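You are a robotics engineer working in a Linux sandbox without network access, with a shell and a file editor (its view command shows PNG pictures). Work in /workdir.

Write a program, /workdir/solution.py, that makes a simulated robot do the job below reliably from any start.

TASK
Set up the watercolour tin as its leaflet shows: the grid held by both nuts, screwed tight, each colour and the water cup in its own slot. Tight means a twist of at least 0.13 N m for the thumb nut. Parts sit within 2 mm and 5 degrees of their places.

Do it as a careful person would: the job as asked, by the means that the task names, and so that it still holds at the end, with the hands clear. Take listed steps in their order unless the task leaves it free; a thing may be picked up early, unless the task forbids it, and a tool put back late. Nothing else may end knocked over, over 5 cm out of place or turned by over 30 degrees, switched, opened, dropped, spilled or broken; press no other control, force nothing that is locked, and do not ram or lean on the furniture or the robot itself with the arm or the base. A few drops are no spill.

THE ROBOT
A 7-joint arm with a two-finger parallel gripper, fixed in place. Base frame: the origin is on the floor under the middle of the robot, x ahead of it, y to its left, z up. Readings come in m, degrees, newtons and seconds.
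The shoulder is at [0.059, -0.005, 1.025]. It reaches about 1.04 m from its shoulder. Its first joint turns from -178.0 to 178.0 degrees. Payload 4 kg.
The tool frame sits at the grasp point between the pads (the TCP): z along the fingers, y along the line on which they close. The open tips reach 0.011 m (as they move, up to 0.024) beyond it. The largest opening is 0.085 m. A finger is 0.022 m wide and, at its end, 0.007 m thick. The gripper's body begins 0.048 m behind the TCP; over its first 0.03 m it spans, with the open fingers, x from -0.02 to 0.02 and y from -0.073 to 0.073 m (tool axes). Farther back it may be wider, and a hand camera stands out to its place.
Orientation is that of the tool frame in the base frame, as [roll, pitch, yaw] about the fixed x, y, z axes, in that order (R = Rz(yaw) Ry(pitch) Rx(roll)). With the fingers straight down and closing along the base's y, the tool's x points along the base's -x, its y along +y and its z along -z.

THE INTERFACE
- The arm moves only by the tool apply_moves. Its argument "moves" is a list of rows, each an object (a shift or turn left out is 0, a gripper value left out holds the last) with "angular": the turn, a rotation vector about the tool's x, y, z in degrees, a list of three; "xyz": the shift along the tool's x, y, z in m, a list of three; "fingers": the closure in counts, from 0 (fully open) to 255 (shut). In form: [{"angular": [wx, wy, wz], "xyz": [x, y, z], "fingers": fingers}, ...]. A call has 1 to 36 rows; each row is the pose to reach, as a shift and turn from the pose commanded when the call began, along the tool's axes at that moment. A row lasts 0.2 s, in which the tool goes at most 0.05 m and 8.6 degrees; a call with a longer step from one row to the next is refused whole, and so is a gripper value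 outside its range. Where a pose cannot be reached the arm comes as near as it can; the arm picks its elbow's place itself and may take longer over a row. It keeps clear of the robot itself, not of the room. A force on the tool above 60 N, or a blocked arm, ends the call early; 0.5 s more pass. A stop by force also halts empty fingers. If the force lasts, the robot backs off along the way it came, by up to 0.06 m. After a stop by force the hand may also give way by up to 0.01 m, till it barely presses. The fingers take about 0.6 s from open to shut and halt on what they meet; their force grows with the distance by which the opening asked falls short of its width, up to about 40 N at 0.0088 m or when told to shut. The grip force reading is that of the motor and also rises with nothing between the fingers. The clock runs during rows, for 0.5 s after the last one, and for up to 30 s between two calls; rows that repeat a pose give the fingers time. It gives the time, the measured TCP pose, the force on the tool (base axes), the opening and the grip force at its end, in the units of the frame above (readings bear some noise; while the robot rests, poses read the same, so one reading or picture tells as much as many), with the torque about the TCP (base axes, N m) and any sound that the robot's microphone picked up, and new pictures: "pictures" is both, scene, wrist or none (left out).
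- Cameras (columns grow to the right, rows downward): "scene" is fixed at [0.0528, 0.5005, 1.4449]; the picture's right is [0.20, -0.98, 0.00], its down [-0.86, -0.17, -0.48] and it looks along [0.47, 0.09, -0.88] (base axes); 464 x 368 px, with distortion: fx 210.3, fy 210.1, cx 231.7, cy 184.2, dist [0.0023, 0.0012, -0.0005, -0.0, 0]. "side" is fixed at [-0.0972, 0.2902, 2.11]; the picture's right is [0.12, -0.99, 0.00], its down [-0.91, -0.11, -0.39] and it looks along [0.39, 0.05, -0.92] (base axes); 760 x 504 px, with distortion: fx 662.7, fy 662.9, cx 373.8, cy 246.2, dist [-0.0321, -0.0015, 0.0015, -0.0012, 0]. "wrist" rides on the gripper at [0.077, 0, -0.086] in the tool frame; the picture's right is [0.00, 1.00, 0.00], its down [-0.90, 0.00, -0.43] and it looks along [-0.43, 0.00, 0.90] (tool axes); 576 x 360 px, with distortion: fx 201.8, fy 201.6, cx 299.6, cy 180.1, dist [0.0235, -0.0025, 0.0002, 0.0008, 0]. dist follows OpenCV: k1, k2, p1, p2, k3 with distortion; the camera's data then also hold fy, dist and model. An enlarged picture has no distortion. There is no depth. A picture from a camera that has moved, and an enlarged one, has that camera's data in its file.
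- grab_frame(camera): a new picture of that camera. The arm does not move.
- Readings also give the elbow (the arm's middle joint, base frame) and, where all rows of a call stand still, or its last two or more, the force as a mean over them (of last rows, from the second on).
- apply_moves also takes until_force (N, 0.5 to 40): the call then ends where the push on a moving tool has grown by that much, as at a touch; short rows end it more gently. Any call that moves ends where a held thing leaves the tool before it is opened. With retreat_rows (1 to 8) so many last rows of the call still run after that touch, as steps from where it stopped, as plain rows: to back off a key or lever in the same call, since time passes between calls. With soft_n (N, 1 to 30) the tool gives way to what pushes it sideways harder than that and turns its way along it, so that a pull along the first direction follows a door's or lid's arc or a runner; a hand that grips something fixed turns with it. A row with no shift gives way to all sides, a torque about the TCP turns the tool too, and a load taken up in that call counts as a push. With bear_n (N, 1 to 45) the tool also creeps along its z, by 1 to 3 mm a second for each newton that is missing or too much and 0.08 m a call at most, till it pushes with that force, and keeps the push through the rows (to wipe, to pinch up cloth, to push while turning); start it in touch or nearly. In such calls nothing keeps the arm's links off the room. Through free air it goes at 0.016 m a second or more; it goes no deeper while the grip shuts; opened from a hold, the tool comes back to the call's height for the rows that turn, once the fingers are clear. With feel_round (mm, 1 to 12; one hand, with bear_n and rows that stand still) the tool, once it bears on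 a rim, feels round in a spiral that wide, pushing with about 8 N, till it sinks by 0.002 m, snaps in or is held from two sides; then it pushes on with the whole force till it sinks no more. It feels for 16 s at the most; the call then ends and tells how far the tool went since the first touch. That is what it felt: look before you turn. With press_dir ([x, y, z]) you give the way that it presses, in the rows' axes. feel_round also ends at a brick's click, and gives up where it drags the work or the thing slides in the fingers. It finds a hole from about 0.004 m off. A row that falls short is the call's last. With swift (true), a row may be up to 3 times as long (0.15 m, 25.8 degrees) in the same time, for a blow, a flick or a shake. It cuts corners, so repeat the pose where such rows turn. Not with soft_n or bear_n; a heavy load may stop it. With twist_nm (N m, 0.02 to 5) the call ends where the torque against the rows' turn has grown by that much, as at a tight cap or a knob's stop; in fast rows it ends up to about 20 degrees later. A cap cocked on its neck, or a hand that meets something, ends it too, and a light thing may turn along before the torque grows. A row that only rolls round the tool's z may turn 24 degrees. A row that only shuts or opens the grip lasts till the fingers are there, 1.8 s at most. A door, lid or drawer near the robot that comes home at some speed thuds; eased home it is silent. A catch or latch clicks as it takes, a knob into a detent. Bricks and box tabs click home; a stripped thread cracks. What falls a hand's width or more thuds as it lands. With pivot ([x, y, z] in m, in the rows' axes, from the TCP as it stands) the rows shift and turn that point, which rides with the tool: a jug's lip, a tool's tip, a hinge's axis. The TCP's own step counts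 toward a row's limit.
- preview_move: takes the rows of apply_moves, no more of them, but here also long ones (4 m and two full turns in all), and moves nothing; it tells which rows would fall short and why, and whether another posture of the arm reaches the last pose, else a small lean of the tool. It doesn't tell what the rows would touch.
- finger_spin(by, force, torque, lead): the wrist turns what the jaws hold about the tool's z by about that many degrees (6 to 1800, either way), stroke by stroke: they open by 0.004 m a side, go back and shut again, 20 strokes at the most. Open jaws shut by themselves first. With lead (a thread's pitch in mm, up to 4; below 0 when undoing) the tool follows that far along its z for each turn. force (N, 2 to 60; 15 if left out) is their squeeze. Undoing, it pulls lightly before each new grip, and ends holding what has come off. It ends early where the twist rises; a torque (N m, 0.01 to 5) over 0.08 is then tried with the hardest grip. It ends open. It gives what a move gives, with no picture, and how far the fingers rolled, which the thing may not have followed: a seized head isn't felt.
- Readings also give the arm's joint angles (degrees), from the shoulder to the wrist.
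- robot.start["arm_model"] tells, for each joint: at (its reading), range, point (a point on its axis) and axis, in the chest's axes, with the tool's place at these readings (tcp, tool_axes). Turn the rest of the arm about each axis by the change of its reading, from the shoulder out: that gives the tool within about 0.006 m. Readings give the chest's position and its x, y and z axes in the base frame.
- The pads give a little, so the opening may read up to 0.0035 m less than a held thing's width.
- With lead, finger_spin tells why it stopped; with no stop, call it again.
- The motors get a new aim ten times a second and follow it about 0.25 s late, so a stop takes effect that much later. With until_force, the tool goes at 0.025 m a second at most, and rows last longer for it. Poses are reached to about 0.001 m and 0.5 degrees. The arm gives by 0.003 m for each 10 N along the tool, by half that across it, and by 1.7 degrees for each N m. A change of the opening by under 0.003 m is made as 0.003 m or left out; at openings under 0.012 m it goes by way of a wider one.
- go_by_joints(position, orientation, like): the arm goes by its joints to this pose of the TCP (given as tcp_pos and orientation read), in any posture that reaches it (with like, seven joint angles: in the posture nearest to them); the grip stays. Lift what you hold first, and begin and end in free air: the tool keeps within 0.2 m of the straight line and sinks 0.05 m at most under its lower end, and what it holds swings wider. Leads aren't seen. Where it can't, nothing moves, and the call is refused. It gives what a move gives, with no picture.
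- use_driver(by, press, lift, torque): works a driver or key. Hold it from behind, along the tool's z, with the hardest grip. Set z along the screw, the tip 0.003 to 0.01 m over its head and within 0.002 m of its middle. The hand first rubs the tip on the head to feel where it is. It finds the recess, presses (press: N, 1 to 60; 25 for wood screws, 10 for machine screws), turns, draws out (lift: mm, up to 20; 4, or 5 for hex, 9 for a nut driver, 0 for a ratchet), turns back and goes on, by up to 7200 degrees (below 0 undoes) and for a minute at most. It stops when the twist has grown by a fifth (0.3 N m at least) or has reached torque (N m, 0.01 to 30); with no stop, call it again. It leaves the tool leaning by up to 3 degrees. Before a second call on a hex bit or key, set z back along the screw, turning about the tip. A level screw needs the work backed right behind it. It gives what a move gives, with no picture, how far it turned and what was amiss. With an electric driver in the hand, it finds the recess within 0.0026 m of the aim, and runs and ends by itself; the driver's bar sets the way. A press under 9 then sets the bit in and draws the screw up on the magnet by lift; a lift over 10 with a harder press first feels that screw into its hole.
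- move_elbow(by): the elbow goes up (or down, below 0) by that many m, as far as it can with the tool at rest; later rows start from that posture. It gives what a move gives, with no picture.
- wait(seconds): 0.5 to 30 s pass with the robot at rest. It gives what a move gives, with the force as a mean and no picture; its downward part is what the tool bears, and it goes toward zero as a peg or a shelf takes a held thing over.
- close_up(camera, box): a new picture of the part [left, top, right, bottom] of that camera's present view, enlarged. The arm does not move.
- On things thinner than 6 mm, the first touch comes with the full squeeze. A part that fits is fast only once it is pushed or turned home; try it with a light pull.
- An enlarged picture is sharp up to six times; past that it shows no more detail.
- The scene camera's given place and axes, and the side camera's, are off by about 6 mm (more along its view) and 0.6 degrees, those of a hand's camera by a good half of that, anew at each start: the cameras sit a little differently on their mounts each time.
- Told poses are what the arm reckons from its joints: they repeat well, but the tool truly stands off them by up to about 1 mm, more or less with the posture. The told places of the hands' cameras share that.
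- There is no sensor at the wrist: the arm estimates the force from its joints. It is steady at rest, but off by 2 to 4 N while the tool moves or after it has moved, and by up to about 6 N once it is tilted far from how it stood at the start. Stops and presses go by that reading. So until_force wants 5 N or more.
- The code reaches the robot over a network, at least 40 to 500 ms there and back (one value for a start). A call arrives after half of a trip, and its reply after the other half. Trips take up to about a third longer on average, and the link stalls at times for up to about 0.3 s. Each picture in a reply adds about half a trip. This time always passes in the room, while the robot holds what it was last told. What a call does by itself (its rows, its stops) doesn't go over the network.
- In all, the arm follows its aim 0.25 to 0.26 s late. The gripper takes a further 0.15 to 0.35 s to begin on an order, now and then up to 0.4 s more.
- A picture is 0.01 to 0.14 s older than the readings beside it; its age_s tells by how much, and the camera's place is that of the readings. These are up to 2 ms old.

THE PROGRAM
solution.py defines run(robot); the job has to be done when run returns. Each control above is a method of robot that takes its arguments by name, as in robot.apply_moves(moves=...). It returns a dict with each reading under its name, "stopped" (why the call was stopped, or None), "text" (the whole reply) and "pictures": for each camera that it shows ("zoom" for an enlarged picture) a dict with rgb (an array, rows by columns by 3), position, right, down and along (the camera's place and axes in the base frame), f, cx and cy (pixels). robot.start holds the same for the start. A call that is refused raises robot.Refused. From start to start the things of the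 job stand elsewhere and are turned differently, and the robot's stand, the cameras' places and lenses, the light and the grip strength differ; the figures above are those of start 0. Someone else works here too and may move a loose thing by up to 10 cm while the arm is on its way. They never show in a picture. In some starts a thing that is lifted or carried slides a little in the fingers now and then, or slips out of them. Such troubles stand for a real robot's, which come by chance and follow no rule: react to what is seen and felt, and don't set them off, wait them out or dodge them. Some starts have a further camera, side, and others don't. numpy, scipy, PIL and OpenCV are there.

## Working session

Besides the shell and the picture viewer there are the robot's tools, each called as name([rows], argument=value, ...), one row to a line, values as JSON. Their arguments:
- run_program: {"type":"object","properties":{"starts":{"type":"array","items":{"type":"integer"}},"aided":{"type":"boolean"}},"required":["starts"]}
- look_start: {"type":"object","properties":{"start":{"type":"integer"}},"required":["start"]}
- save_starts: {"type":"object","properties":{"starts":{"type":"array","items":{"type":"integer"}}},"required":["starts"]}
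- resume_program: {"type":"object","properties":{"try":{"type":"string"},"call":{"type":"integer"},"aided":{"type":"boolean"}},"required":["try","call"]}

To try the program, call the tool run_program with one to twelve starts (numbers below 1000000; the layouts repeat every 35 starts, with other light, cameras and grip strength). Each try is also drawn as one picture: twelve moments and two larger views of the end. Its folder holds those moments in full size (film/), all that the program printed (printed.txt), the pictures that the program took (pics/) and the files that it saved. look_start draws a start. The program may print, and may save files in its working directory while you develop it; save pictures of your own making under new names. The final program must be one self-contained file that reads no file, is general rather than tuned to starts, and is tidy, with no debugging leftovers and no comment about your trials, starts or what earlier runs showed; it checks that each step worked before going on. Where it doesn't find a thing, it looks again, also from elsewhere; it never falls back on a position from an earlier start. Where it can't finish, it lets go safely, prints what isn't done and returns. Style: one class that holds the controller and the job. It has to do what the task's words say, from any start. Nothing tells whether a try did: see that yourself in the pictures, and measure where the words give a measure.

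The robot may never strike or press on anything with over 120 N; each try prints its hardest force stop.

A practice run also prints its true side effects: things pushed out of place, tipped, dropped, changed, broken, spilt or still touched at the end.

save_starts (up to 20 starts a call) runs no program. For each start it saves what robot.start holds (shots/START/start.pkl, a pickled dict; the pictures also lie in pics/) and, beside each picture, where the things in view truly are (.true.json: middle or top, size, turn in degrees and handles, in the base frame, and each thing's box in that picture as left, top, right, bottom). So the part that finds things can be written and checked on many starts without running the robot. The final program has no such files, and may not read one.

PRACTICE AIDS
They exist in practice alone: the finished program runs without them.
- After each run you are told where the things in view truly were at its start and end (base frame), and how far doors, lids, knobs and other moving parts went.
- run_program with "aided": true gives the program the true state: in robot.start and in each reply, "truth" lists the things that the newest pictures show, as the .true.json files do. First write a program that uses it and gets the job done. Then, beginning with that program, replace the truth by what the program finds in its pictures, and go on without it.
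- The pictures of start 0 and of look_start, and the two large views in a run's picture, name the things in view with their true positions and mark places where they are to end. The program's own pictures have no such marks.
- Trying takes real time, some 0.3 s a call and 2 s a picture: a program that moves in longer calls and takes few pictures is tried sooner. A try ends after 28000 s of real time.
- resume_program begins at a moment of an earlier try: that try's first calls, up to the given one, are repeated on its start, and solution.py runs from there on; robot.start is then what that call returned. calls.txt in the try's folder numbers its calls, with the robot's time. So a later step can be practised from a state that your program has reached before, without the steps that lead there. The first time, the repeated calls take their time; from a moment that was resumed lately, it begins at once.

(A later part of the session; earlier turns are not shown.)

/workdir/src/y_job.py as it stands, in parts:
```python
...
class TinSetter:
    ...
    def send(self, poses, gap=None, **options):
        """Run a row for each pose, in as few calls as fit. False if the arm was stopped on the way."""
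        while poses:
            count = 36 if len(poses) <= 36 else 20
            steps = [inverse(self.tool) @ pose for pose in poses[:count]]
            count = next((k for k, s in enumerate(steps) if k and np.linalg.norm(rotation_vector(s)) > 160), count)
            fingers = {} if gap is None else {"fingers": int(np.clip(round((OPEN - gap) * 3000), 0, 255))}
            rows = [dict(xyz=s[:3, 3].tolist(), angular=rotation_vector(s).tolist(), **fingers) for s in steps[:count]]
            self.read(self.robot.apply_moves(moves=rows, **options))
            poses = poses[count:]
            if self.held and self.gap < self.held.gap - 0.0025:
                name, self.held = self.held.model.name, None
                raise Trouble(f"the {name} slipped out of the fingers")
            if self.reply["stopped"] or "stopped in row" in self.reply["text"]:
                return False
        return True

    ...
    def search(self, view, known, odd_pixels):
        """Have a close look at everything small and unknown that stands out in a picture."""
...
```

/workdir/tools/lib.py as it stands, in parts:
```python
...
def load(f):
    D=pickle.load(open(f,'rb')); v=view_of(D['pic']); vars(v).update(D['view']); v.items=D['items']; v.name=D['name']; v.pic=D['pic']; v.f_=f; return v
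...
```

run_program(starts=[9,28,63,98,43,78,52,6,16,18,21,24], aided=true)

```text
start 9: the program ran to its end; ended at 828 s after 292 calls; force stops 0; side effects: none; picture: runs/020_start9/film.png
truly, at the start (base frame, m): studio paint tin middle [0.44, 0.417, 0.749], turned -45.0 degrees; pan grid middle [0.236, 0.64, 0.76], turned -49.0 degrees; water cup middle [0.054, 0.567, 0.754], turned -63.0 degrees; yellow paint pan middle [0.608, 0.371, 0.751], turned 143.0 degrees; orange paint pan middle [0.75, 0.228, 0.757], turned 136.0 degrees; red paint pan middle [0.459, 0.563, 0.748], turned -138.0 degrees; pink paint pan middle [0.64, -0.015, 0.748], turned -88.0 degrees; purple paint pan middle [0.523, 0.504, 0.748], turned -126.0 degrees; blue paint pan middle [0.458, 0.171, 0.757], turned 5.0 degrees; teal paint pan middle [0.531, 0.258, 0.757], turned 135.0 degrees; green paint pan middle [0.755, 0.12, 0.748], turned -168.0 degrees; brown paint pan middle [0.7, 0.162, 0.757], turned -53.0 degrees; black paint pan middle [0.362, 0.296, 0.748], turned -93.0 degrees; thumb nut middle [0.165, 0.59, 0.756], turned 46.0 degrees; thumb nut middle [0.144, 0.462, 0.747], turned -36.0 degrees; grid board middle [0.211, 0.618, 0.744], turned -49.0 degrees
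truly, at the end (base frame, m): studio paint tin middle [0.442, 0.418, 0.749], turned -45.0 degrees; pan grid middle [0.443, 0.418, 0.755], turned -45.0 degrees; water cup middle [0.054, 0.567, 0.754], turned -63.0 degrees; yellow paint pan middle [0.418, 0.491, 0.752], turned -45.0 degrees; orange paint pan middle [0.442, 0.467, 0.752], turned 135.0 degrees; red paint pan middle [0.467, 0.443, 0.752], turned 135.0 degrees; pink paint pan middle [0.491, 0.419, 0.752], turned -45.0 degrees; purple paint pan middle [0.266, 0.557, 0.757], turned -110.0 degrees; blue paint pan middle [0.458, 0.171, 0.757], turned 5.0 degrees; teal paint pan middle [0.531, 0.258, 0.757], turned 135.0 degrees; green paint pan middle [0.755, 0.12, 0.748], turned -168.0 degrees; brown paint pan middle [0.7, 0.162, 0.757], turned -53.0 degrees; black paint pan middle [0.362, 0.296, 0.748], turned -93.0 degrees; thumb nut middle [0.519, 0.342, 0.757], turned -2.0 degrees; thumb nut middle [0.365, 0.494, 0.757], turned -45.0 degrees; grid board middle [0.211, 0.618, 0.744], turned -49.0 degrees
Setback at the purple pan: the arm did not get to where it was sent.
Setback at the purple pan: the arm did not get to where it was sent.
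Setback at the purple pan: the arm did not get to where it was sent.
Setback at the purple pan: the arm did not get to where it was sent.
Setback at the purple pan: the arm did not get to where it was sent.
Setback at the purple pan: the arm did not get to where it was sent.
Not done: purple pan, blue pan, teal pan, green pan, brown pan, black pan, water cup
13 parts, worst 434.5 mm | sim 828 s, real 953 s, cpu 84 s

start 28: the program ran to its end; ended at 1166 s after 461 calls; force stops 0; side effects: none; picture: runs/020_start28/film.png
truly, at the start (base frame, m): studio paint tin middle [0.475, 0.311, 0.749], turned -45.0 degrees; pan grid middle [0.265, 0.526, 0.76], turned -48.0 degrees; water cup middle [0.094, 0.658, 0.754], turned 110.0 degrees; yellow paint pan middle [0.87, 0.208, 0.748], turned -179.0 degrees; orange paint pan middle [0.376, 0.226, 0.748], turned -33.0 degrees; red paint pan middle [0.782, -0.01, 0.748], turned -7.0 degrees; pink paint pan middle [0.765, 0.122, 0.757], turned 79.0 degrees; purple paint pan middle [0.611, -0.091, 0.748], turned 137.0 degrees; blue paint pan middle [0.637, 0.07, 0.757], turned 106.0 degrees; teal paint pan middle [0.68, 0.306, 0.748], turned 60.0 degrees; green paint pan middle [0.56, 0.179, 0.751], turned 55.0 degrees; brown paint pan middle [0.736, 0.056, 0.757], turned -53.0 degrees; black paint pan middle [0.571, 0.053, 0.757], turned -12.0 degrees; thumb nut middle [0.118, 0.463, 0.75], turned -45.0 degrees; thumb nut middle [0.254, 0.293, 0.747], turned -130.0 degrees; pan board middle [0.659, 0.085, 0.744], turned -45.0 degrees
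truly, at the end (base frame, m): studio paint tin middle [0.473, 0.312, 0.749], turned -46.0 degrees; pan grid middle [0.473, 0.313, 0.755], turned -45.0 degrees; water cup middle [0.473, 0.313, 0.758], turned -45.0 degrees; yellow paint pan middle [0.45, 0.386, 0.752], turned 134.0 degrees; orange paint pan middle [0.474, 0.362, 0.752], turned -45.0 degrees; red paint pan middle [0.498, 0.337, 0.752], turned -46.0 degrees; pink paint pan middle [0.522, 0.313, 0.752], turned 134.0 degrees; purple paint pan middle [0.545, 0.288, 0.752], turned 134.0 degrees; blue paint pan middle [0.4, 0.337, 0.752], turned 135.0 degrees; teal paint pan middle [0.423, 0.312, 0.752], turned -45.0 degrees; green paint pan middle [0.447, 0.288, 0.752], turned 134.0 degrees; brown paint pan middle [0.471, 0.264, 0.752], turned -45.0 degrees; black paint pan middle [0.496, 0.239, 0.752], turned -46.0 degrees; thumb nut middle [0.549, 0.235, 0.757], turned 131.0 degrees; thumb nut middle [0.398, 0.389, 0.757], turned -159.0 degrees; pan board middle [0.659, 0.085, 0.744], turned -45.0 degrees
Setback at the left nut: the fingers missed the nut.
Setback at the green pan: the green pan could not be taken upright.
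The tin is set up.
13 parts, worst 1.4 mm | sim 1160 s, real 1310 s, cpu 83 s

start 63: the program ran to its end; ended at 1161 s after 411 calls; force stops 0; side effects: none; picture: runs/020_start63/film.png
truly, at the start (base frame, m): studio paint tin middle [0.475, 0.311, 0.749], turned -45.0 degrees; pan grid middle [0.265, 0.526, 0.76], turned -48.0 degrees; water cup middle [0.094, 0.658, 0.754], turned 110.0 degrees; yellow paint pan middle [0.87, 0.208, 0.748], turned -179.0 degrees; orange paint pan middle [0.376, 0.226, 0.748], turned -33.0 degrees; red paint pan middle [0.782, -0.01, 0.748], turned -7.0 degrees; pink paint pan middle [0.765, 0.122, 0.757], turned 79.0 degrees; purple paint pan middle [0.611, -0.091, 0.748], turned 137.0 degrees; blue paint pan middle [0.637, 0.07, 0.757], turned 106.0 degrees; teal paint pan middle [0.68, 0.306, 0.748], turned 60.0 degrees; green paint pan middle [0.56, 0.179, 0.751], turned 55.0 degrees; brown paint pan middle [0.736, 0.056, 0.757], turned -53.0 degrees; black paint pan middle [0.571, 0.053, 0.757], turned -12.0 degrees; thumb nut middle [0.118, 0.463, 0.75], turned -45.0 degrees; thumb nut middle [0.254, 0.293, 0.747], turned -130.0 degrees; grid board middle [0.24, 0.504, 0.744], turned -48.0 degrees
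truly, at the end (base frame, m): studio paint tin middle [0.473, 0.309, 0.749], turned -46.0 degrees; pan grid middle [0.473, 0.31, 0.755], turned -46.0 degrees; water cup middle [0.094, 0.658, 0.754], turned 110.0 degrees; yellow paint pan middle [0.452, 0.384, 0.752], turned 134.0 degrees; orange paint pan middle [0.475, 0.359, 0.752], turned -46.0 degrees; red paint pan middle [0.498, 0.334, 0.752], turned -47.0 degrees; pink paint pan middle [0.522, 0.309, 0.752], turned 134.0 degrees; purple paint pan middle [0.546, 0.284, 0.752], turned 134.0 degrees; blue paint pan middle [0.401, 0.335, 0.752], turned 134.0 degrees; teal paint pan middle [0.425, 0.311, 0.752], turned 134.0 degrees; green paint pan middle [0.449, 0.286, 0.752], turned 134.0 degrees; brown paint pan middle [0.736, 0.056, 0.757], turned -53.0 degrees; black paint pan middle [0.571, 0.053, 0.757], turned -12.0 degrees; thumb nut middle [0.548, 0.231, 0.757], turned 129.0 degrees; thumb nut middle [0.399, 0.387, 0.757], turned -130.0 degrees; pan board middle [0.659, 0.085, 0.744], turned -45.0 degrees
Setback at the yellow pan: the pan is not where it was.
Setback at the green pan: the pan is not where it was.
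Setback at the brown pan: the arm did not get to where it was sent.
Setback at the brown pan: the arm did not get to where it was sent.
Setback at the brown pan: the arm did not get to where it was sent.
Setback at the brown pan: the arm did not get to where it was sent.
Setback at the brown pan: the arm did not get to where it was sent.
Setback at the brown pan: the arm did not get to where it was sent.
Not done: brown pan, black pan, water cup
13 parts, worst 515.2 mm | sim 1161 s, real 1318 s, cpu 100 s

start 98: the program ran to its end; ended at 1281 s after 501 calls; force stops 0; side effects: none; picture: runs/020_start98/film.png
truly, at the start (base frame, m): studio paint tin middle [0.475, 0.311, 0.749], turned -45.0 degrees; pan grid middle [0.265, 0.526, 0.76], turned -48.0 degrees; water cup middle [0.094, 0.658, 0.754], turned 110.0 degrees; yellow paint pan middle [0.87, 0.208, 0.748], turned -179.0 degrees; orange paint pan middle [0.376, 0.226, 0.748], turned -33.0 degrees; red paint pan middle [0.782, -0.01, 0.748], turned -7.0 degrees; pink paint pan middle [0.765, 0.122, 0.757], turned 79.0 degrees; purple paint pan middle [0.611, -0.091, 0.748], turned 137.0 degrees; blue paint pan middle [0.637, 0.07, 0.757], turned 106.0 degrees; teal paint pan middle [0.68, 0.306, 0.748], turned 60.0 degrees; green paint pan middle [0.56, 0.179, 0.751], turned 55.0 degrees; brown paint pan middle [0.736, 0.056, 0.757], turned -53.0 degrees; black paint pan middle [0.571, 0.053, 0.757], turned -12.0 degrees; thumb nut middle [0.118, 0.463, 0.75], turned -45.0 degrees; thumb nut middle [0.254, 0.293, 0.747], turned -130.0 degrees; pan board middle [0.659, 0.085, 0.744], turned -45.0 degrees
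truly, at the end (base frame, m): studio paint tin middle [0.477, 0.309, 0.749], turned -45.0 degrees; pan grid middle [0.477, 0.309, 0.755], turned -45.0 degrees; water cup middle [0.478, 0.309, 0.758], turned -45.0 degrees; yellow paint pan middle [0.454, 0.382, 0.752], turned -45.0 degrees; orange paint pan middle [0.478, 0.358, 0.752], turned -45.0 degrees; red paint pan middle [0.501, 0.334, 0.752], turned -45.0 degrees; pink paint pan middle [0.526, 0.31, 0.752], turned 135.0 degrees; purple paint pan middle [0.55, 0.285, 0.752], turned 135.0 degrees; blue paint pan middle [0.404, 0.332, 0.752], turned 135.0 degrees; teal paint pan middle [0.428, 0.309, 0.752], turned -45.0 degrees; green paint pan middle [0.453, 0.284, 0.752], turned 134.0 degrees; brown paint pan middle [0.477, 0.26, 0.752], turned -45.0 degrees; black paint pan middle [0.501, 0.236, 0.752], turned -45.0 degrees; thumb nut middle [0.553, 0.232, 0.757], turned -165.0 degrees; thumb nut middle [0.401, 0.386, 0.757], turned -154.0 degrees; pan board middle [0.659, 0.085, 0.744], turned -45.0 degrees
Setback at the left nut: the left nut does not get tight.
Setback at the right nut: the nut slipped out of the fingers.
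Setback at the green pan: the pan slipped out of the fingers.
The tin is set up.
13 parts, worst 1.0 mm | sim 1277 s, real 1462 s, cpu 86 s

start 43: the program ran to its end; ended at 1154 s after 451 calls; force stops 0; side effects: none; picture: runs/020_start43/film.png
truly, at the start (base frame, m): studio paint tin middle [0.404, 0.453, 0.749], turned -45.0 degrees; pan grid middle [0.183, 0.682, 0.76], turned -41.0 degrees; water cup middle [0.059, 0.592, 0.759], turned 33.0 degrees; yellow paint pan middle [0.285, 0.378, 0.748], turned -45.0 degrees; orange paint pan middle [0.683, 0.368, 0.751], turned -101.0 degrees; red paint pan middle [0.33, 0.297, 0.748], turned 116.0 degrees; pink paint pan middle [0.594, 0.293, 0.757], turned -114.0 degrees; purple paint pan middle [0.363, 0.224, 0.748], turned -142.0 degrees; blue paint pan middle [0.5, 0.121, 0.755], turned -91.0 degrees; teal paint pan middle [0.52, 0.261, 0.757], turned -65.0 degrees; green paint pan middle [0.75, 0.166, 0.748], turned 166.0 degrees; brown paint pan middle [0.665, 0.204, 0.757], turned -55.0 degrees; black paint pan middle [0.767, 0.254, 0.755], turned -99.0 degrees; thumb nut middle [0.16, 0.506, 0.75], turned -35.0 degrees; thumb nut middle [0.255, 0.41, 0.747], turned 34.0 degrees; pan board middle [0.589, 0.236, 0.744], turned -47.0 degrees
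truly, at the end (base frame, m): studio paint tin middle [0.405, 0.451, 0.749], turned -45.0 degrees; pan grid middle [0.405, 0.451, 0.755], turned -45.0 degrees; water cup middle [0.406, 0.451, 0.758], turned -45.0 degrees; yellow paint pan middle [0.381, 0.524, 0.752], turned -45.0 degrees; orange paint pan middle [0.406, 0.5, 0.752], turned 135.0 degrees; red paint pan middle [0.429, 0.476, 0.752], turned 135.0 degrees; pink paint pan middle [0.454, 0.452, 0.752], turned -45.0 degrees; purple paint pan middle [0.479, 0.428, 0.752], turned 135.0 degrees; blue paint pan middle [0.332, 0.474, 0.752], turned -45.0 degrees; teal paint pan middle [0.356, 0.45, 0.752], turned -45.0 degrees; green paint pan middle [0.381, 0.427, 0.752], turned 135.0 degrees; brown paint pan middle [0.405, 0.403, 0.752], turned -45.0 degrees; black paint pan middle [0.43, 0.379, 0.752], turned -45.0 degrees; thumb nut middle [0.328, 0.527, 0.757], turned 178.0 degrees; thumb nut middle [0.482, 0.375, 0.757], turned -47.0 degrees; pan board middle [0.59, 0.236, 0.744], turned -47.0 degrees
Setback at the left nut: the left nut sits askew in the fingers.
Setback at the right nut: the nut is not where it was.
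The tin is set up.
13 parts, worst 1.9 mm | sim 1146 s, real 1356 s, cpu 78 s

start 78: the program ran to its end; ended at 1022 s after 437 calls; force stops 0; side effects: none; picture: runs/020_start78/film.png
truly, at the start (base frame, m): studio paint tin middle [0.404, 0.453, 0.749], turned -45.0 degrees; pan grid middle [0.183, 0.682, 0.76], turned -41.0 degrees; water cup middle [0.059, 0.592, 0.759], turned 33.0 degrees; yellow paint pan middle [0.285, 0.378, 0.748], turned -45.0 degrees; orange paint pan middle [0.683, 0.368, 0.751], turned -101.0 degrees; red paint pan middle [0.33, 0.297, 0.748], turned 116.0 degrees; pink paint pan middle [0.594, 0.293, 0.757], turned -114.0 degrees; purple paint pan middle [0.363, 0.224, 0.748], turned -142.0 degrees; blue paint pan middle [0.5, 0.121, 0.755], turned -91.0 degrees; teal paint pan middle [0.52, 0.261, 0.757], turned -65.0 degrees; green paint pan middle [0.75, 0.166, 0.748], turned 166.0 degrees; brown paint pan middle [0.665, 0.204, 0.757], turned -55.0 degrees; black paint pan middle [0.767, 0.254, 0.755], turned -99.0 degrees; thumb nut middle [0.16, 0.506, 0.75], turned -35.0 degrees; thumb nut middle [0.255, 0.41, 0.747], turned 34.0 degrees; pan board middle [0.589, 0.236, 0.744], turned -47.0 degrees
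truly, at the end (base frame, m): studio paint tin middle [0.403, 0.452, 0.749], turned -45.0 degrees; pan grid middle [0.403, 0.452, 0.755], turned -45.0 degrees; water cup middle [0.403, 0.453, 0.758], turned -45.0 degrees; yellow paint pan middle [0.38, 0.525, 0.752], turned -45.0 degrees; orange paint pan middle [0.403, 0.501, 0.752], turned -45.0 degrees; red paint pan middle [0.427, 0.477, 0.752], turned 135.0 degrees; pink paint pan middle [0.452, 0.452, 0.752], turned -45.0 degrees; purple paint pan middle [0.476, 0.429, 0.752], turned 135.0 degrees; blue paint pan middle [0.33, 0.476, 0.752], turned -45.0 degrees; teal paint pan middle [0.354, 0.452, 0.752], turned -45.0 degrees; green paint pan middle [0.378, 0.428, 0.752], turned 135.0 degrees; brown paint pan middle [0.402, 0.404, 0.752], turned -45.0 degrees; black paint pan middle [0.426, 0.379, 0.752], turned -45.0 degrees; thumb nut middle [0.326, 0.528, 0.757], turned -136.0 degrees; thumb nut middle [0.479, 0.376, 0.757], turned 0.0 degrees; pan board middle [0.589, 0.236, 0.744], turned -47.0 degrees
Setback at the left nut: the left nut sits askew in the fingers.
Setback at the red pan: the pan slipped out of the fingers.
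Setback at the purple pan: the fingers missed the pan.
The tin is set up.
13 parts, worst 1.0 mm | sim 1019 s, real 1193 s, cpu 82 s

start 52: the program ran to its end; ended at 576 s after 257 calls; force stops 0; side effects: none; picture: runs/020_start52/film.png
truly, at the start (base frame, m): studio paint tin middle [0.44, 0.346, 0.749], turned -45.0 degrees; pan grid middle [0.225, 0.572, 0.76], turned -42.0 degrees; water cup middle [0.029, 0.524, 0.754], turned 128.0 degrees; yellow paint pan middle [0.773, 0.287, 0.748], turned -180.0 degrees; orange paint pan middle [0.605, 0.163, 0.757], turned 4.0 degrees; red paint pan middle [0.78, 0.147, 0.757], turned 132.0 degrees; pink paint pan middle [0.345, 0.21, 0.748], turned 67.0 degrees; purple paint pan middle [0.772, 0.025, 0.748], turned 5.0 degrees; blue paint pan middle [0.541, 0.137, 0.757], turned -50.0 degrees; teal paint pan middle [0.593, 0.079, 0.757], turned -17.0 degrees; green paint pan middle [0.673, 0.207, 0.757], turned -48.0 degrees; brown paint pan middle [0.703, 0.081, 0.757], turned -48.0 degrees; black paint pan middle [0.465, 0.087, 0.757], turned 123.0 degrees; thumb nut middle [0.173, 0.421, 0.75], turned -38.0 degrees; thumb nut middle [0.306, 0.26, 0.747], turned 141.0 degrees; pan board middle [0.624, 0.103, 0.744], turned -40.0 degrees
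truly, at the end (base frame, m): studio paint tin middle [0.438, 0.346, 0.749], turned -44.0 degrees; pan grid middle [0.438, 0.346, 0.755], turned -44.0 degrees; water cup middle [0.029, 0.524, 0.754], turned 128.0 degrees; yellow paint pan middle [0.773, 0.287, 0.748], turned -180.0 degrees; orange paint pan middle [0.605, 0.163, 0.757], turned 4.0 degrees; red paint pan middle [0.78, 0.147, 0.757], turned 132.0 degrees; pink paint pan middle [0.345, 0.21, 0.748], turned 67.0 degrees; purple paint pan middle [0.772, 0.025, 0.748], turned 5.0 degrees; blue paint pan middle [0.541, 0.137, 0.757], turned -50.0 degrees; teal paint pan middle [0.593, 0.079, 0.757], turned -17.0 degrees; green paint pan middle [0.673, 0.207, 0.757], turned -48.0 degrees; brown paint pan middle [0.703, 0.081, 0.757], turned -48.0 degrees; black paint pan middle [0.465, 0.087, 0.757], turned 123.0 degrees; thumb nut middle [0.633, -0.001, 0.756], turned -157.0 degrees; thumb nut middle [0.361, 0.422, 0.757], turned 149.0 degrees; pan board middle [0.624, 0.103, 0.744], turned -40.0 degrees
Setback at the left nut: the left nut sits askew in the fingers.
Setback at the right nut: the arm did not get to where it was sent.
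Setback at the right nut: the arm did not get to where it was sent.
Setback at the right nut: the arm did not get to where it was sent.
Setback at the right nut: the arm did not get to where it was sent.
Setback at the right nut: the arm did not get to where it was sent.
Setback at the right nut: the arm did not get to where it was sent.
Not done: right nut, yellow pan, orange pan, red pan, pink pan, purple pan, blue pan, teal pan, green pan, brown pan, black pan, water cup
13 parts, worst 446.1 mm | sim 576 s, real 715 s, cpu 107 s

start 6: the program ran to its end; ended at 868 s after 324 calls; force stops 0; side effects: none; picture: runs/020_start6/film.png
truly, at the start (base frame, m): studio paint tin middle [0.404, 0.382, 0.749], turned -45.0 degrees; pan grid middle [0.187, 0.603, 0.76], turned -45.0 degrees; water cup middle [0.051, 0.5, 0.751], turned 164.0 degrees; yellow paint pan middle [0.525, 0.233, 0.757], turned -131.0 degrees; orange paint pan middle [0.377, 0.212, 0.748], turned 43.0 degrees; red paint pan middle [0.591, 0.362, 0.748], turned -43.0 degrees; pink paint pan middle [0.399, 0.11, 0.748], turned 51.0 degrees; purple paint pan middle [0.216, 0.304, 0.748], turned 45.0 degrees; blue paint pan middle [0.692, 0.168, 0.757], turned 50.0 degrees; teal paint pan middle [0.552, 0.018, 0.757], turned 126.0 degrees; green paint pan middle [0.635, -0.081, 0.748], turned 6.0 degrees; brown paint pan middle [0.665, 0.126, 0.757], turned -53.0 degrees; black paint pan middle [0.728, 0.197, 0.757], turned 33.0 degrees; thumb nut middle [0.159, 0.363, 0.747], turned -107.0 degrees; thumb nut middle [0.234, 0.351, 0.747], turned 6.0 degrees
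truly, at the end (base frame, m): studio paint tin middle [0.405, 0.383, 0.749], turned -45.0 degrees; pan grid middle [0.406, 0.383, 0.755], turned -44.0 degrees; water cup middle [0.406, 0.383, 0.758], turned -44.0 degrees; yellow paint pan middle [0.382, 0.456, 0.752], turned -44.0 degrees; orange paint pan middle [0.405, 0.432, 0.752], turned -44.0 degrees; red paint pan middle [0.43, 0.409, 0.752], turned 136.0 degrees; pink paint pan middle [0.454, 0.385, 0.752], turned 136.0 degrees; purple paint pan middle [0.479, 0.361, 0.752], turned -45.0 degrees; blue paint pan middle [0.332, 0.406, 0.752], turned 136.0 degrees; teal paint pan middle [0.357, 0.382, 0.752], turned 136.0 degrees; green paint pan middle [0.381, 0.358, 0.752], turned -44.0 degrees; brown paint pan middle [0.405, 0.334, 0.752], turned -44.0 degrees; black paint pan middle [0.43, 0.311, 0.752], turned -44.0 degrees; thumb nut middle [0.482, 0.307, 0.757], turned -140.0 degrees; thumb nut middle [0.329, 0.459, 0.757], turned -18.0 degrees; watercolour tin leaflet middle [0.589, 0.571, 0.873], turned -41.0 degrees
The tin is set up.
13 parts, worst 1.9 mm | sim 864 s, real 1011 s, cpu 41 s

start 16: the program ran to its end; ended at 892 s after 358 calls; force stops 0; side effects: none; picture: runs/020_start16/film.png
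truly, at the start (base frame, m): studio paint tin middle [0.475, 0.311, 0.749], turned -45.0 degrees; pan grid middle [0.263, 0.539, 0.76], turned -42.0 degrees; water cup middle [0.099, 0.548, 0.763], turned 75.0 degrees; yellow paint pan middle [0.84, 0.162, 0.748], turned -81.0 degrees; orange paint pan middle [0.48, 0.108, 0.751], turned -87.0 degrees; red paint pan middle [0.796, 0.018, 0.751], turned -32.0 degrees; pink paint pan middle [0.722, 0.193, 0.757], turned -68.0 degrees; purple paint pan middle [0.343, 0.18, 0.748], turned 31.0 degrees; blue paint pan middle [0.786, 0.103, 0.757], turned 11.0 degrees; teal paint pan middle [0.653, 0.245, 0.757], turned -17.0 degrees; green paint pan middle [0.428, 0.172, 0.748], turned 13.0 degrees; brown paint pan middle [0.736, 0.056, 0.757], turned -53.0 degrees; black paint pan middle [0.598, 0.08, 0.757], turned -50.0 degrees; thumb nut middle [0.146, 0.4, 0.747], turned 68.0 degrees; thumb nut middle [0.265, 0.322, 0.747], turned 127.0 degrees; watercolour tin leaflet middle [0.654, 0.482, 0.873], turned -42.0 degrees
truly, at the end (base frame, m): studio paint tin middle [0.476, 0.311, 0.749], turned -45.0 degrees; pan grid middle [0.476, 0.311, 0.755], turned -45.0 degrees; water cup middle [0.476, 0.311, 0.758], turned -45.0 degrees; yellow paint pan middle [0.453, 0.384, 0.752], turned -45.0 degrees; orange paint pan middle [0.477, 0.36, 0.752], turned 135.0 degrees; red paint pan middle [0.501, 0.336, 0.752], turned 135.0 degrees; pink paint pan middle [0.525, 0.312, 0.752], turned -45.0 degrees; purple paint pan middle [0.549, 0.288, 0.752], turned -45.0 degrees; blue paint pan middle [0.403, 0.335, 0.752], turned 135.0 degrees; teal paint pan middle [0.427, 0.31, 0.752], turned -45.0 degrees; green paint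 pan middle [0.451, 0.287, 0.752], turned -45.0 degrees; brown paint pan middle [0.476, 0.263, 0.752], turned -45.0 degrees; black paint pan middle [0.5, 0.238, 0.752], turned -45.0 degrees; thumb nut middle [0.552, 0.235, 0.757], turned 45.0 degrees; thumb nut middle [0.399, 0.387, 0.757], turned 95.0 degrees; watercolour tin leaflet middle [0.654, 0.482, 0.873], turned -42.0 degrees
The tin is set up.
13 parts, worst 1.2 mm | sim 890 s, real 1029 s, cpu 44 s

start 18: the program ran to its end; ended at 1298 s after 446 calls; force stops 0; side effects: none; picture: runs/020_start18/film.png
truly, at the start (base frame, m): studio paint tin middle [0.437, 0.416, 0.749], turned -48.0 degrees; pan grid middle [0.223, 0.639, 0.76], turned -45.0 degrees; water cup middle [0.083, 0.522, 0.754], turned 29.0 degrees; yellow paint pan middle [0.568, 0.245, 0.757], turned 70.0 degrees; orange paint pan middle [0.281, 0.361, 0.748], turned 151.0 degrees; red paint pan middle [0.455, 0.21, 0.754], turned 7.0 degrees; pink paint pan middle [0.735, 0.312, 0.748], turned 63.0 degrees; purple paint pan middle [0.762, 0.079, 0.748], turned -22.0 degrees; blue paint pan middle [0.634, 0.233, 0.757], turned 150.0 degrees; teal paint pan middle [0.785, 0.388, 0.748], turned 152.0 degrees; green paint pan middle [0.493, 0.099, 0.751], turned -149.0 degrees; brown paint pan middle [0.7, 0.162, 0.757], turned -53.0 degrees; black paint pan middle [0.351, 0.302, 0.748], turned -110.0 degrees; thumb nut middle [0.182, 0.519, 0.756], turned -50.0 degrees; thumb nut middle [0.149, 0.475, 0.747], turned -132.0 degrees; pan board middle [0.624, 0.191, 0.744], turned -45.0 degrees
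truly, at the end (base frame, m): studio paint tin middle [0.438, 0.417, 0.749], turned -48.0 degrees; pan grid middle [0.438, 0.418, 0.755], turned -48.0 degrees; water cup middle [0.083, 0.522, 0.754], turned 29.0 degrees; yellow paint pan middle [0.418, 0.492, 0.752], turned 133.0 degrees; orange paint pan middle [0.441, 0.466, 0.752], turned 132.0 degrees; red paint pan middle [0.463, 0.441, 0.752], turned -48.0 degrees; pink paint pan middle [0.486, 0.416, 0.752], turned 132.0 degrees; purple paint pan middle [0.509, 0.391, 0.752], turned -48.0 degrees; blue paint pan middle [0.366, 0.444, 0.752], turned 132.0 degrees; teal paint pan middle [0.785, 0.388, 0.748], turned 152.0 degrees; green paint pan middle [0.493, 0.099, 0.751], turned -149.0 degrees; brown paint pan middle [0.7, 0.162, 0.757], turned -53.0 degrees; black paint pan middle [0.351, 0.302, 0.748], turned -110.0 degrees; thumb nut middle [0.365, 0.497, 0.757], turned 2.0 degrees; thumb nut middle [0.51, 0.337, 0.757], turned -167.0 degrees; watercolour tin leaflet middle [0.632, 0.603, 0.873], turned -46.0 degrees
Setback at the left nut: the nut slipped out of the fingers.
Setback at the left nut: the fingers met something above the nut.
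Setback at the teal pan: the teal pan is nowhere to be seen.
Setback at the teal pan: the teal pan is nowhere to be seen.
Setback at the teal pan: the teal pan is nowhere to be seen.
Setback at the teal pan: the teal pan is nowhere to be seen.
Setback at the teal pan: the teal pan is nowhere to be seen.
Setback at the teal pan: the teal pan is nowhere to be seen.
Not done: teal pan, green pan, brown pan, black pan, water cup
13 parts, worst 397.0 mm | sim 1297 s, real 1372 s, cpu 143 s

start 21: the program ran to its end; ended at 1054 s after 335 calls; force stops 0; side effects: none; picture: runs/020_start21/film.png
truly, at the start (base frame, m): studio paint tin middle [0.298, 0.417, 0.749], turned -45.0 degrees; pan grid middle [0.081, 0.639, 0.76], turned -45.0 degrees; water cup middle [-0.103, 0.596, 0.751], turned -37.0 degrees; yellow paint pan middle [0.288, 0.236, 0.748], turned 130.0 degrees; orange paint pan middle [0.485, 0.327, 0.757], turned -171.0 degrees; red paint pan middle [0.56, 0.008, 0.748], turned 15.0 degrees; pink paint pan middle [0.439, 0.432, 0.748], turned -39.0 degrees; purple paint pan middle [0.084, 0.383, 0.748], turned -152.0 degrees; blue paint pan middle [0.333, 0.197, 0.757], turned 83.0 degrees; teal paint pan middle [0.407, 0.115, 0.757], turned -4.0 degrees; green paint pan middle [0.569, 0.099, 0.755], turned -163.0 degrees; brown paint pan middle [0.559, 0.162, 0.757], turned -53.0 degrees; black paint pan middle [0.378, 0.247, 0.757], turned -146.0 degrees; thumb nut middle [-0.026, 0.476, 0.747], turned 34.0 degrees; thumb nut middle [0.177, 0.34, 0.747], turned -162.0 degrees; pan board middle [0.482, 0.191, 0.744], turned -45.0 degrees
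truly, at the end (base frame, m): studio paint tin middle [0.299, 0.416, 0.749], turned -45.0 degrees; pan grid middle [0.298, 0.416, 0.755], turned -45.0 degrees; water cup middle [0.116, 0.558, 0.763], turned 84.0 degrees; yellow paint pan middle [0.275, 0.489, 0.752], turned 135.0 degrees; orange paint pan middle [0.299, 0.465, 0.752], turned 135.0 degrees; red paint pan middle [0.323, 0.441, 0.752], turned -45.0 degrees; pink paint pan middle [0.347, 0.417, 0.752], turned -45.0 degrees; purple paint pan middle [0.371, 0.393, 0.752], turned 134.0 degrees; blue paint pan middle [0.225, 0.439, 0.752], turned 135.0 degrees; teal paint pan middle [0.25, 0.416, 0.752], turned -45.0 degrees; green paint pan middle [0.273, 0.392, 0.752], turned 135.0 degrees; brown paint pan middle [0.297, 0.368, 0.752], turned -45.0 degrees; black paint pan middle [0.322, 0.343, 0.752], turned 134.0 degrees; thumb nut middle [0.375, 0.339, 0.757], turned -3.0 degrees; thumb nut middle [0.223, 0.493, 0.757], turned 177.0 degrees; grid board middle [0.058, 0.615, 0.744], turned -45.0 degrees
Setback at the water cup: the arm did not get to where it was sent.
Setback at the water cup: the arm did not get to where it was sent.
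Setback at the water cup: the arm did not get to where it was sent.
Setback at the water cup: the arm did not get to where it was sent.
Setback at the water cup: the arm did not get to where it was sent.
Setback at the water cup: the arm did not get to where it was sent.
Not done: water cup
13 parts, worst 231.7 mm | sim 1053 s, real 1115 s, cpu 53 s

start 24: the program ran to its end; ended at 1056 s after 416 calls; force stops 0; side effects: none; picture: runs/020_start24/film.png
truly, at the start (base frame, m): studio paint tin middle [0.404, 0.311, 0.749], turned -45.0 degrees; pan grid middle [0.196, 0.531, 0.76], turned -50.0 degrees; water cup middle [0.018, 0.48, 0.751], turned -68.0 degrees; yellow paint pan middle [0.725, 0.039, 0.755], turned -156.0 degrees; orange paint pan middle [0.694, -0.032, 0.748], turned 127.0 degrees; red paint pan middle [0.52, 0.164, 0.757], turned 55.0 degrees; pink paint pan middle [0.386, 0.118, 0.748], turned 38.0 degrees; purple paint pan middle [0.614, 0.201, 0.757], turned 147.0 degrees; blue paint pan middle [0.505, -0.054, 0.748], turned -160.0 degrees; teal paint pan middle [0.749, 0.285, 0.748], turned 163.0 degrees; green paint pan middle [0.744, 0.093, 0.757], turned 20.0 degrees; brown paint pan middle [0.665, 0.056, 0.757], turned -53.0 degrees; black paint pan middle [0.339, 0.192, 0.748], turned 62.0 degrees; thumb nut middle [0.16, 0.313, 0.747], turned -98.0 degrees; thumb nut middle [0.222, 0.296, 0.747], turned -16.0 degrees; pan board middle [0.588, 0.085, 0.744], turned -45.0 degrees
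truly, at the end (base frame, m): studio paint tin middle [0.402, 0.31, 0.749], turned -45.0 degrees; pan grid middle [0.402, 0.311, 0.755], turned -45.0 degrees; water cup middle [0.018, 0.48, 0.751], turned -68.0 degrees; yellow paint pan middle [0.378, 0.384, 0.752], turned 135.0 degrees; orange paint pan middle [0.402, 0.36, 0.752], turned 135.0 degrees; red paint pan middle [0.426, 0.336, 0.752], turned 135.0 degrees; pink paint pan middle [0.45, 0.311, 0.752], turned -45.0 degrees; purple paint pan middle [0.475, 0.288, 0.752], turned -45.0 degrees; blue paint pan middle [0.33, 0.334, 0.752], turned 135.0 degrees; teal paint pan middle [0.749, 0.285, 0.748], turned 163.0 degrees; green paint pan middle [0.743, 0.092, 0.757], turned 20.0 degrees; brown paint pan middle [0.664, 0.054, 0.757], turned -53.0 degrees; black paint pan middle [0.339, 0.192, 0.748], turned 62.0 degrees; thumb nut middle [0.479, 0.235, 0.757], turned -161.0 degrees; thumb nut middle [0.325, 0.386, 0.757], turned -45.0 degrees; watercolour tin leaflet middle [0.56, 0.491, 0.873], turned -50.0 degrees
Setback at the right nut: the right nut sits askew in the fingers.
Setback at the teal pan: there is no way to grip the teal pan.
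Setback at the teal pan: the teal pan is nowhere to be seen.
Setback at the teal pan: the teal pan is nowhere to be seen.
Setback at the teal pan: the pan is not where it was.
Setback at the teal pan: the pan is not where it was.
Setback at the teal pan: the teal pan is nowhere to be seen.
Not done: teal pan, green pan, brown pan, black pan, water cup
13 parts, worst 420.0 mm | sim 1055 s, real 1229 s, cpu 120 s
```

```bash
cd /workdir && for k in 9 63 52 21; do echo == $k; n=$(grep -m1 "did not get to" runs/020_start$k/log.txt | cut -d' ' -f1); awk -v n=$n '$1>=n-7 && $1<=n+2' runs/020_start$k/moves.txt | sed 's/ T \[[^]]*\]//; s/apply_moves//; s/ \+/ /g; s/the commanded pose.*//' | cut -c1-330; done
```

```text
== 9
203 3 [0. 0. 0.] 166 {} | t 670.8 [0.521, 0.4997, 0.7674] [179.6, -15.3, 54.1] F [-2.3, -1.0, -0.1] gap 0.036 15.3 q [ 68 63 46 73 123 -51 -137] []
204 5 [ 13.19 0.34 -48.23] {} | t 672.4 [0.5204, 0.4998, 0.8172] [179.6, -15.3, 54.2] F [-1.4, -2.7, 0.2] gap 0.036 15.3 q [ 69 59 49 71 126 -56 -140] []
205 10 [-106.86 -237.92 -22.9 ] {} | t 675.1 [0.2635, 0.5505, 0.8102] [-179.9, -15.4, 70.1] F [-0.7, -2.0, -1.5] gap 0.036 14.8 q [ 96 49 45 94 126 -42 -137] []
206 6 [-7.43 0.13 28.77] {'until_force': 8} | t 676.9 [0.2645, 0.551, 0.7801] [-179.9, -15.3, 70.5] F [-1.1, -1.2, 0.8] gap 0.036 14.4 q [ 94 52 42 95 123 -39 -134] []
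207 4 [-2.06 -0.68 6.29] {'until_force': 6} | t 678.3 [0.2639, 0.5515, 0.7762] [-180.0, -15.6, 70.1] F [-2.0, -1.5, 4.9] gap 0.036 15.4 q [ 94 52 42 95 122 -38 -134] []
208 3 [0. 0. 0.] 112 {} | t 680.3 [0.2639, 0.5513, 0.7763] [-180.0, -15.5, 70.1] F [-1.5, -1.7, 0.0] gap 0.0483 0.1 q [ 94 52 42 95 122 -38 -134] []
209 5 [ 0. 0. -55.] {} | t 681.9 [0.2585, 0.5374, 0.8266] [179.9, -15.2, 70.1] F [-2.6, -2.7, -1.1] gap 0.0483 0.0 q [ 98 47 47 96 127 -43 -137] []
210 16 [21.63 0.28 -2.89] 148 {} | t 684.9 [0.2615, 0.5471, 0.8311] [-174.8, -5.5, 25.0] F [-1.7, -2.4, -1.7] gap 0.0363 0.0 q [ 107 78 96 85 96 -92 -176] ['out of reach, approached as far as the arm can: row 8 (row 8: joint 7 at its end (1 is at the shoulder); short by 0.002 m and 7.0 degrees)']
211 12 [ 44.21 202.97 -279.68] 0 {} | t 687.9 [0.3755, 0.3473, 1.0933] [-179.8, -18.0, 45.0] F [-2.5, -1.9, -1.0] gap 0.0852 0.1 q [ 101 49 116 92 120 -97 -130] []
== 63
342 3 [-0.32 0.17 18.09] {} | t 1032.0 [0.4474, 0.2855, 0.8018] [179.9, 0.2, 43.1] F [1.7, -1.1, 2.5] gap 0.022 14.3 q [ -1 67 -75 96 -112 -74 134] []
344 3 [-0.54 0.18 14.49] {} | t 1033.9 [0.4472, 0.2849, 0.7879] [-179.4, -1.1, 43.5] F [1.5, -0.8, 1.8] gap 0.022 14.0 q [ -2 69 -75 98 -109 -72 133] []
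345 5 [-0.21 -0. 9.09] {'until_force': 6} | t 1035.6 [0.4479, 0.2849, 0.7787] [-179.9, -1.2, 43.5] F [0.9, 0.2, 2.1] gap 0.022 14.3 q [ -2 70 -74 99 -108 -72 132] []
346 3 [0. 0. 0.] 175 {} | t 1037.1 [0.4478, 0.285, 0.7789] [-179.8, -1.2, 43.5] F [1.1, 0.0, 1.2] gap 0.0262 0.4 q [ -2 70 -74 99 -108 -72 132] []
347 5 [ 0. -0. -55.] {} | t 1038.9 [0.4471, 0.2841, 0.8334] [-179.9, -1.2, 43.5] F [1.2, 0.6, 0.1] gap 0.0262 0.0 q [ -3 65 -78 97 -114 -76 135] []
349 13 [ 55.7 364.39 -2.84] 148 {} | t 1043.0 [0.6922, 0.0934, 0.8364] [179.6, 1.9, 36.2] F [0.0, 0.1, 0.6] gap 0.0365 0.0 q [ -12 83 -98 52 -90 -103 176] ['out of reach, approached as far as the arm can: row 10 (row 10: joint 7 at its end (1 is at the shoulder); short by 0.025 m and 0.0 degrees)']
350 14 [-149.29 -288.96 -254.62] 0 {} | t 1046.5 [0.4053, 0.2463, 1.0919] [179.8, -17.9, 43.5] F [2.2, -1.7, 0.2] gap 0.0847 0.1 q [ -16 55 -121 97 -116 -100 129] []
== 52
158 3 [0. 0. 0.] {'bear_n': 8, 'feel_round': 2} | t 418.1 [0.5137, 0.2693, 0.7755] [179.8, 0.2, 46.0] F [-0.7, -2.8, 0.3] gap 0.0203 24.2 q [ 1 64 -59 87 -121 -64 153] stopped in row 3: it sank and bears again, or is held from two sides; 
159 5 [ -0.14 0.14 -40. ] {} | t 419.6 [0.5132, 0.2693, 0.8152] [179.8, 0.2, 46.0] F [-2.6, -2.2, 1.3] gap 0.0203 23.4 q [ 0 60 -62 86 -124 -68 155] []
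160 11 [-112.11 272.68 6.29] {} | t 422.4 [0.632, -0.001, 0.8096] [-179.9, -0.5, 0.8] F [-2.0, -0.4, -1.1] gap 0.0203 23.9 q [ -26 61 -55 76 -129 -68 147] []
161 6 [-0.77 -0.17 28.35] {'until_force': 8} | t 424.2 [0.6318, 0.0001, 0.781] [-179.9, -0.4, 0.3] F [-2.7, -0.5, 1.3] gap 0.0203 23.9 q [ -25 63 -53 77 -128 -64 146] []
162 4 [-0.38 0.9 6.75] {'until_force': 6} | t 425.6 [0.6313, -0.0016, 0.7747] [-179.9, -0.5, 0.3] F [-1.8, -1.8, 0.8] gap 0.0203 23.6 q [ -25 64 -53 78 -127 -64 146] []
163 3 [0. 0. 0.] 159 {} | t 427.1 [0.6313, -0.0014, 0.7746] [-179.9, -0.4, 0.3] F [-2.0, -1.6, 1.2] gap 0.0317 0.2 q [ -25 64 -53 78 -127 -64 146] []
164 5 [ -0. 0. -55.] {} | t 428.7 [0.6312, -0.0014, 0.8299] [-179.9, -0.5, 0.3] F [-2.9, -0.1, -1.6] gap 0.0317 0.0 q [ -26 60 -56 76 -130 -70 148] []
165 10 [ 24.46 -23.43 2.64] 148 {} | t 432.0 [0.6459, 0.0161, 0.8271] [175.6, 17.2, 31.1] F [-1.8, -0.9, -0.8] gap 0.0355 0.0 q [ -12 86 -99 50 -84 -117 175] ['out of reach, approached as far as the arm can: row 7 (row 7: joint 6, 7 at its end (1 is at the shoulder); short by 0.007 m and 9.0 degrees)']
166 16 [-180.36 -344.39 -261.51] 0 {} | t 436.0 [0.37, 0.2732, 1.105] [-180.0, -18.2, 46.0] F [-1.8, -1.1, -0.4] gap 0.0851 0.0 q [ -16 47 -116 96 -124 -92 131] []
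== 21
305 18 [67.97 0.9 24.32] 148 {} | t 974.1 [-0.0017, 0.5967, 0.8448] [179.7, 0.3, -174.3] F [-2.9, 2.9, 1.4] gap 0.0353 0.1 q [117 55 46 69 141 -70 -66] []
307 4 [ 0.21 -1.94 24.6 ] 148 {} | t 977.3 [-0.0016, 0.5953, 0.8208] [-179.9, -0.2, -174.3] F [0.1, 2.8, 1.7] gap 0.0353 0.2 q [117 57 45 70 140 -68 -65] []
308 8 [-0.09 -0.34 30.61] {'until_force': 8} | t 979.9 [-0.0018, 0.595, 0.7892] [-179.8, -0.2, -174.3] F [-2.0, 0.9, 1.3] gap 0.0353 0.0 q [116 59 44 72 138 -65 -64] []
309 3 [0. 0. 0.] 208 {} | t 981.8 [-0.0018, 0.5951, 0.7896] [-179.9, 0.3, -174.3] F [-1.9, 1.4, -0.2] gap 0.022 21.8 q [117 59 45 72 139 -65 -64] []
310 5 [ -0.26 -0.09 -50. ] {} | t 983.9 [-0.0014, 0.5947, 0.8396] [-179.9, 0.3, -174.3] F [-0.4, 0.1, -0.2] gap 0.022 21.9 q [117 56 46 70 141 -70 -66] []
311 20 [-159.94 -118.93 6.09] {} | t 989.0 [0.1695, 0.494, 0.8345] [-179.9, 0.1, 56.0] F [-1.7, 0.6, -0.4] gap 0.022 22.0 q [ 115 58 72 93 122 -73 -156] []
312 17 [ 6.59 150.36 3.45] {} | t 992.0 [0.2218, 0.4593, 0.8324] [-179.6, 0.0, 15.7] F [0.5, 0.4, -0.2] gap 0.022 21.5 q [ 108 92 117 97 91 -118 -175] ['out of reach, approached as far as the arm can: row 7 (row 7: joint 6, 7 at its end (1 is at the shoulder); short by 0.009 m and 7.0 degrees)']
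313 5 [ 0. -0.21 -30. ] {} | t 994.0 [0.2211, 0.4591, 0.8626] [-179.6, 0.0, 15.8] F [-0.8, 2.1, -0.8] gap 0.022 21.8 q [ 109 86 115 96 97 -114 -175] []
314 13 [ -74.35 -123.05 38.82] {} | t 997.6 [0.1163, 0.5583, 0.8251] [-179.9, 0.3, 84.0] F [-0.4, 0.9, 0.1] gap 0.022 21.8 q [ 119 78 94 80 102 -96 -134] []
```

```bash
cd /workdir && cat > tools/post.py <<'E'
import re,sys,glob,numpy as np
for d in sorted(glob.glob(sys.argv[1])):
    prev=None; Q=[]
    for l in open(d+'/moves.txt'):
        q=np.array(re.search(r' q \[([^]]*)\]',l).group(1).split(),int); Q.append(q)
        short=re.sub(r' +',' ',l.split()[0]+' '+l.split()[2]+' '+re.search(r'\| t \S+ (.*?) F',l).group(1)+str(q))
        if prev is not None and (prev[0][5]>0)!=(q[5]>0): print(d[5:],'FLIP',prev[1],'->',short)
        if 'out of reach' in l and q[5]>0: print(d[5:],'REACH',short,l[l.index('out of reach')+48:][:90].strip())
        prev=(q,short)
    Q=np.array(Q[3:])
    if len(sys.argv)>2: print(d[5:],Q.min(0),Q.max(0))
E
python3 tools/post.py 'runs/0[12][07]_start*' | cut -c1-250
```

```text
Traceback (most recent call last):
  File "/workdir/tools/post.py", line 4, in <module>
    for l in open(d+'/moves.txt'):
             ~~~~^^^^^^^^^^^^^^^^
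FileNotFoundError: [Errno 2] No such file or directory: 'runs/010_start0/moves.txt'
```

```bash
cd /workdir && python3 - <<'E'
import pickle,numpy as np
s=pickle.load(open('shots/0/start.pkl','rb'))
m=s['arm_model']
np.set_printoptions(precision=4,suppress=True)
for k,v in m.items(): print(k, np.array(v).tolist() if k in('range','at') else np.round(np.array(v),3).tolist())
E
```

```text
at [-15.7, 20.76, -51.4, 95.21, 16.91, 72.14, 140.9]
range [[-175.0, 175.0], [-126.0, 126.0], [-175.0, 175.0], [2.0, 145.0], [-175.0, 175.0], [-117.0, 117.0], [-175.0, 175.0]]
point [[0.06, 0.0, -0.128], [0.058, -0.005, 0.0], [0.129, -0.032, 0.197], [0.197, -0.047, 0.395], [0.348, 0.084, 0.333], [0.426, 0.148, 0.301], [0.426, 0.148, 0.134]]
axis [[0.0, 0.0, 1.0], [0.271, 0.963, 0.0], [-0.341, 0.096, -0.935], [-0.535, 0.798, 0.277], [-0.739, -0.601, 0.305], [-0.631, 0.776, 0.0], [-0.001, -0.001, 1.0]]Traceback (most recent call last):
    return bound(*args, **kwds)
numpy._core._exceptions._UFuncOutputCastingError: Cannot cast ufunc 'multiply' output from dtype('float64') to dtype('bool') with casting rule 'same_kind'

During handling of the above exception, another exception occurred:

Traceback (most recent call last):
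  File "<stdin>", line 5, in <module>
numpy._core._exceptions._UFuncOutputCastingError: Cannot cast ufunc 'multiply' output from dtype('float64') to dtype('bool') with casting rule 'same_kind'
```

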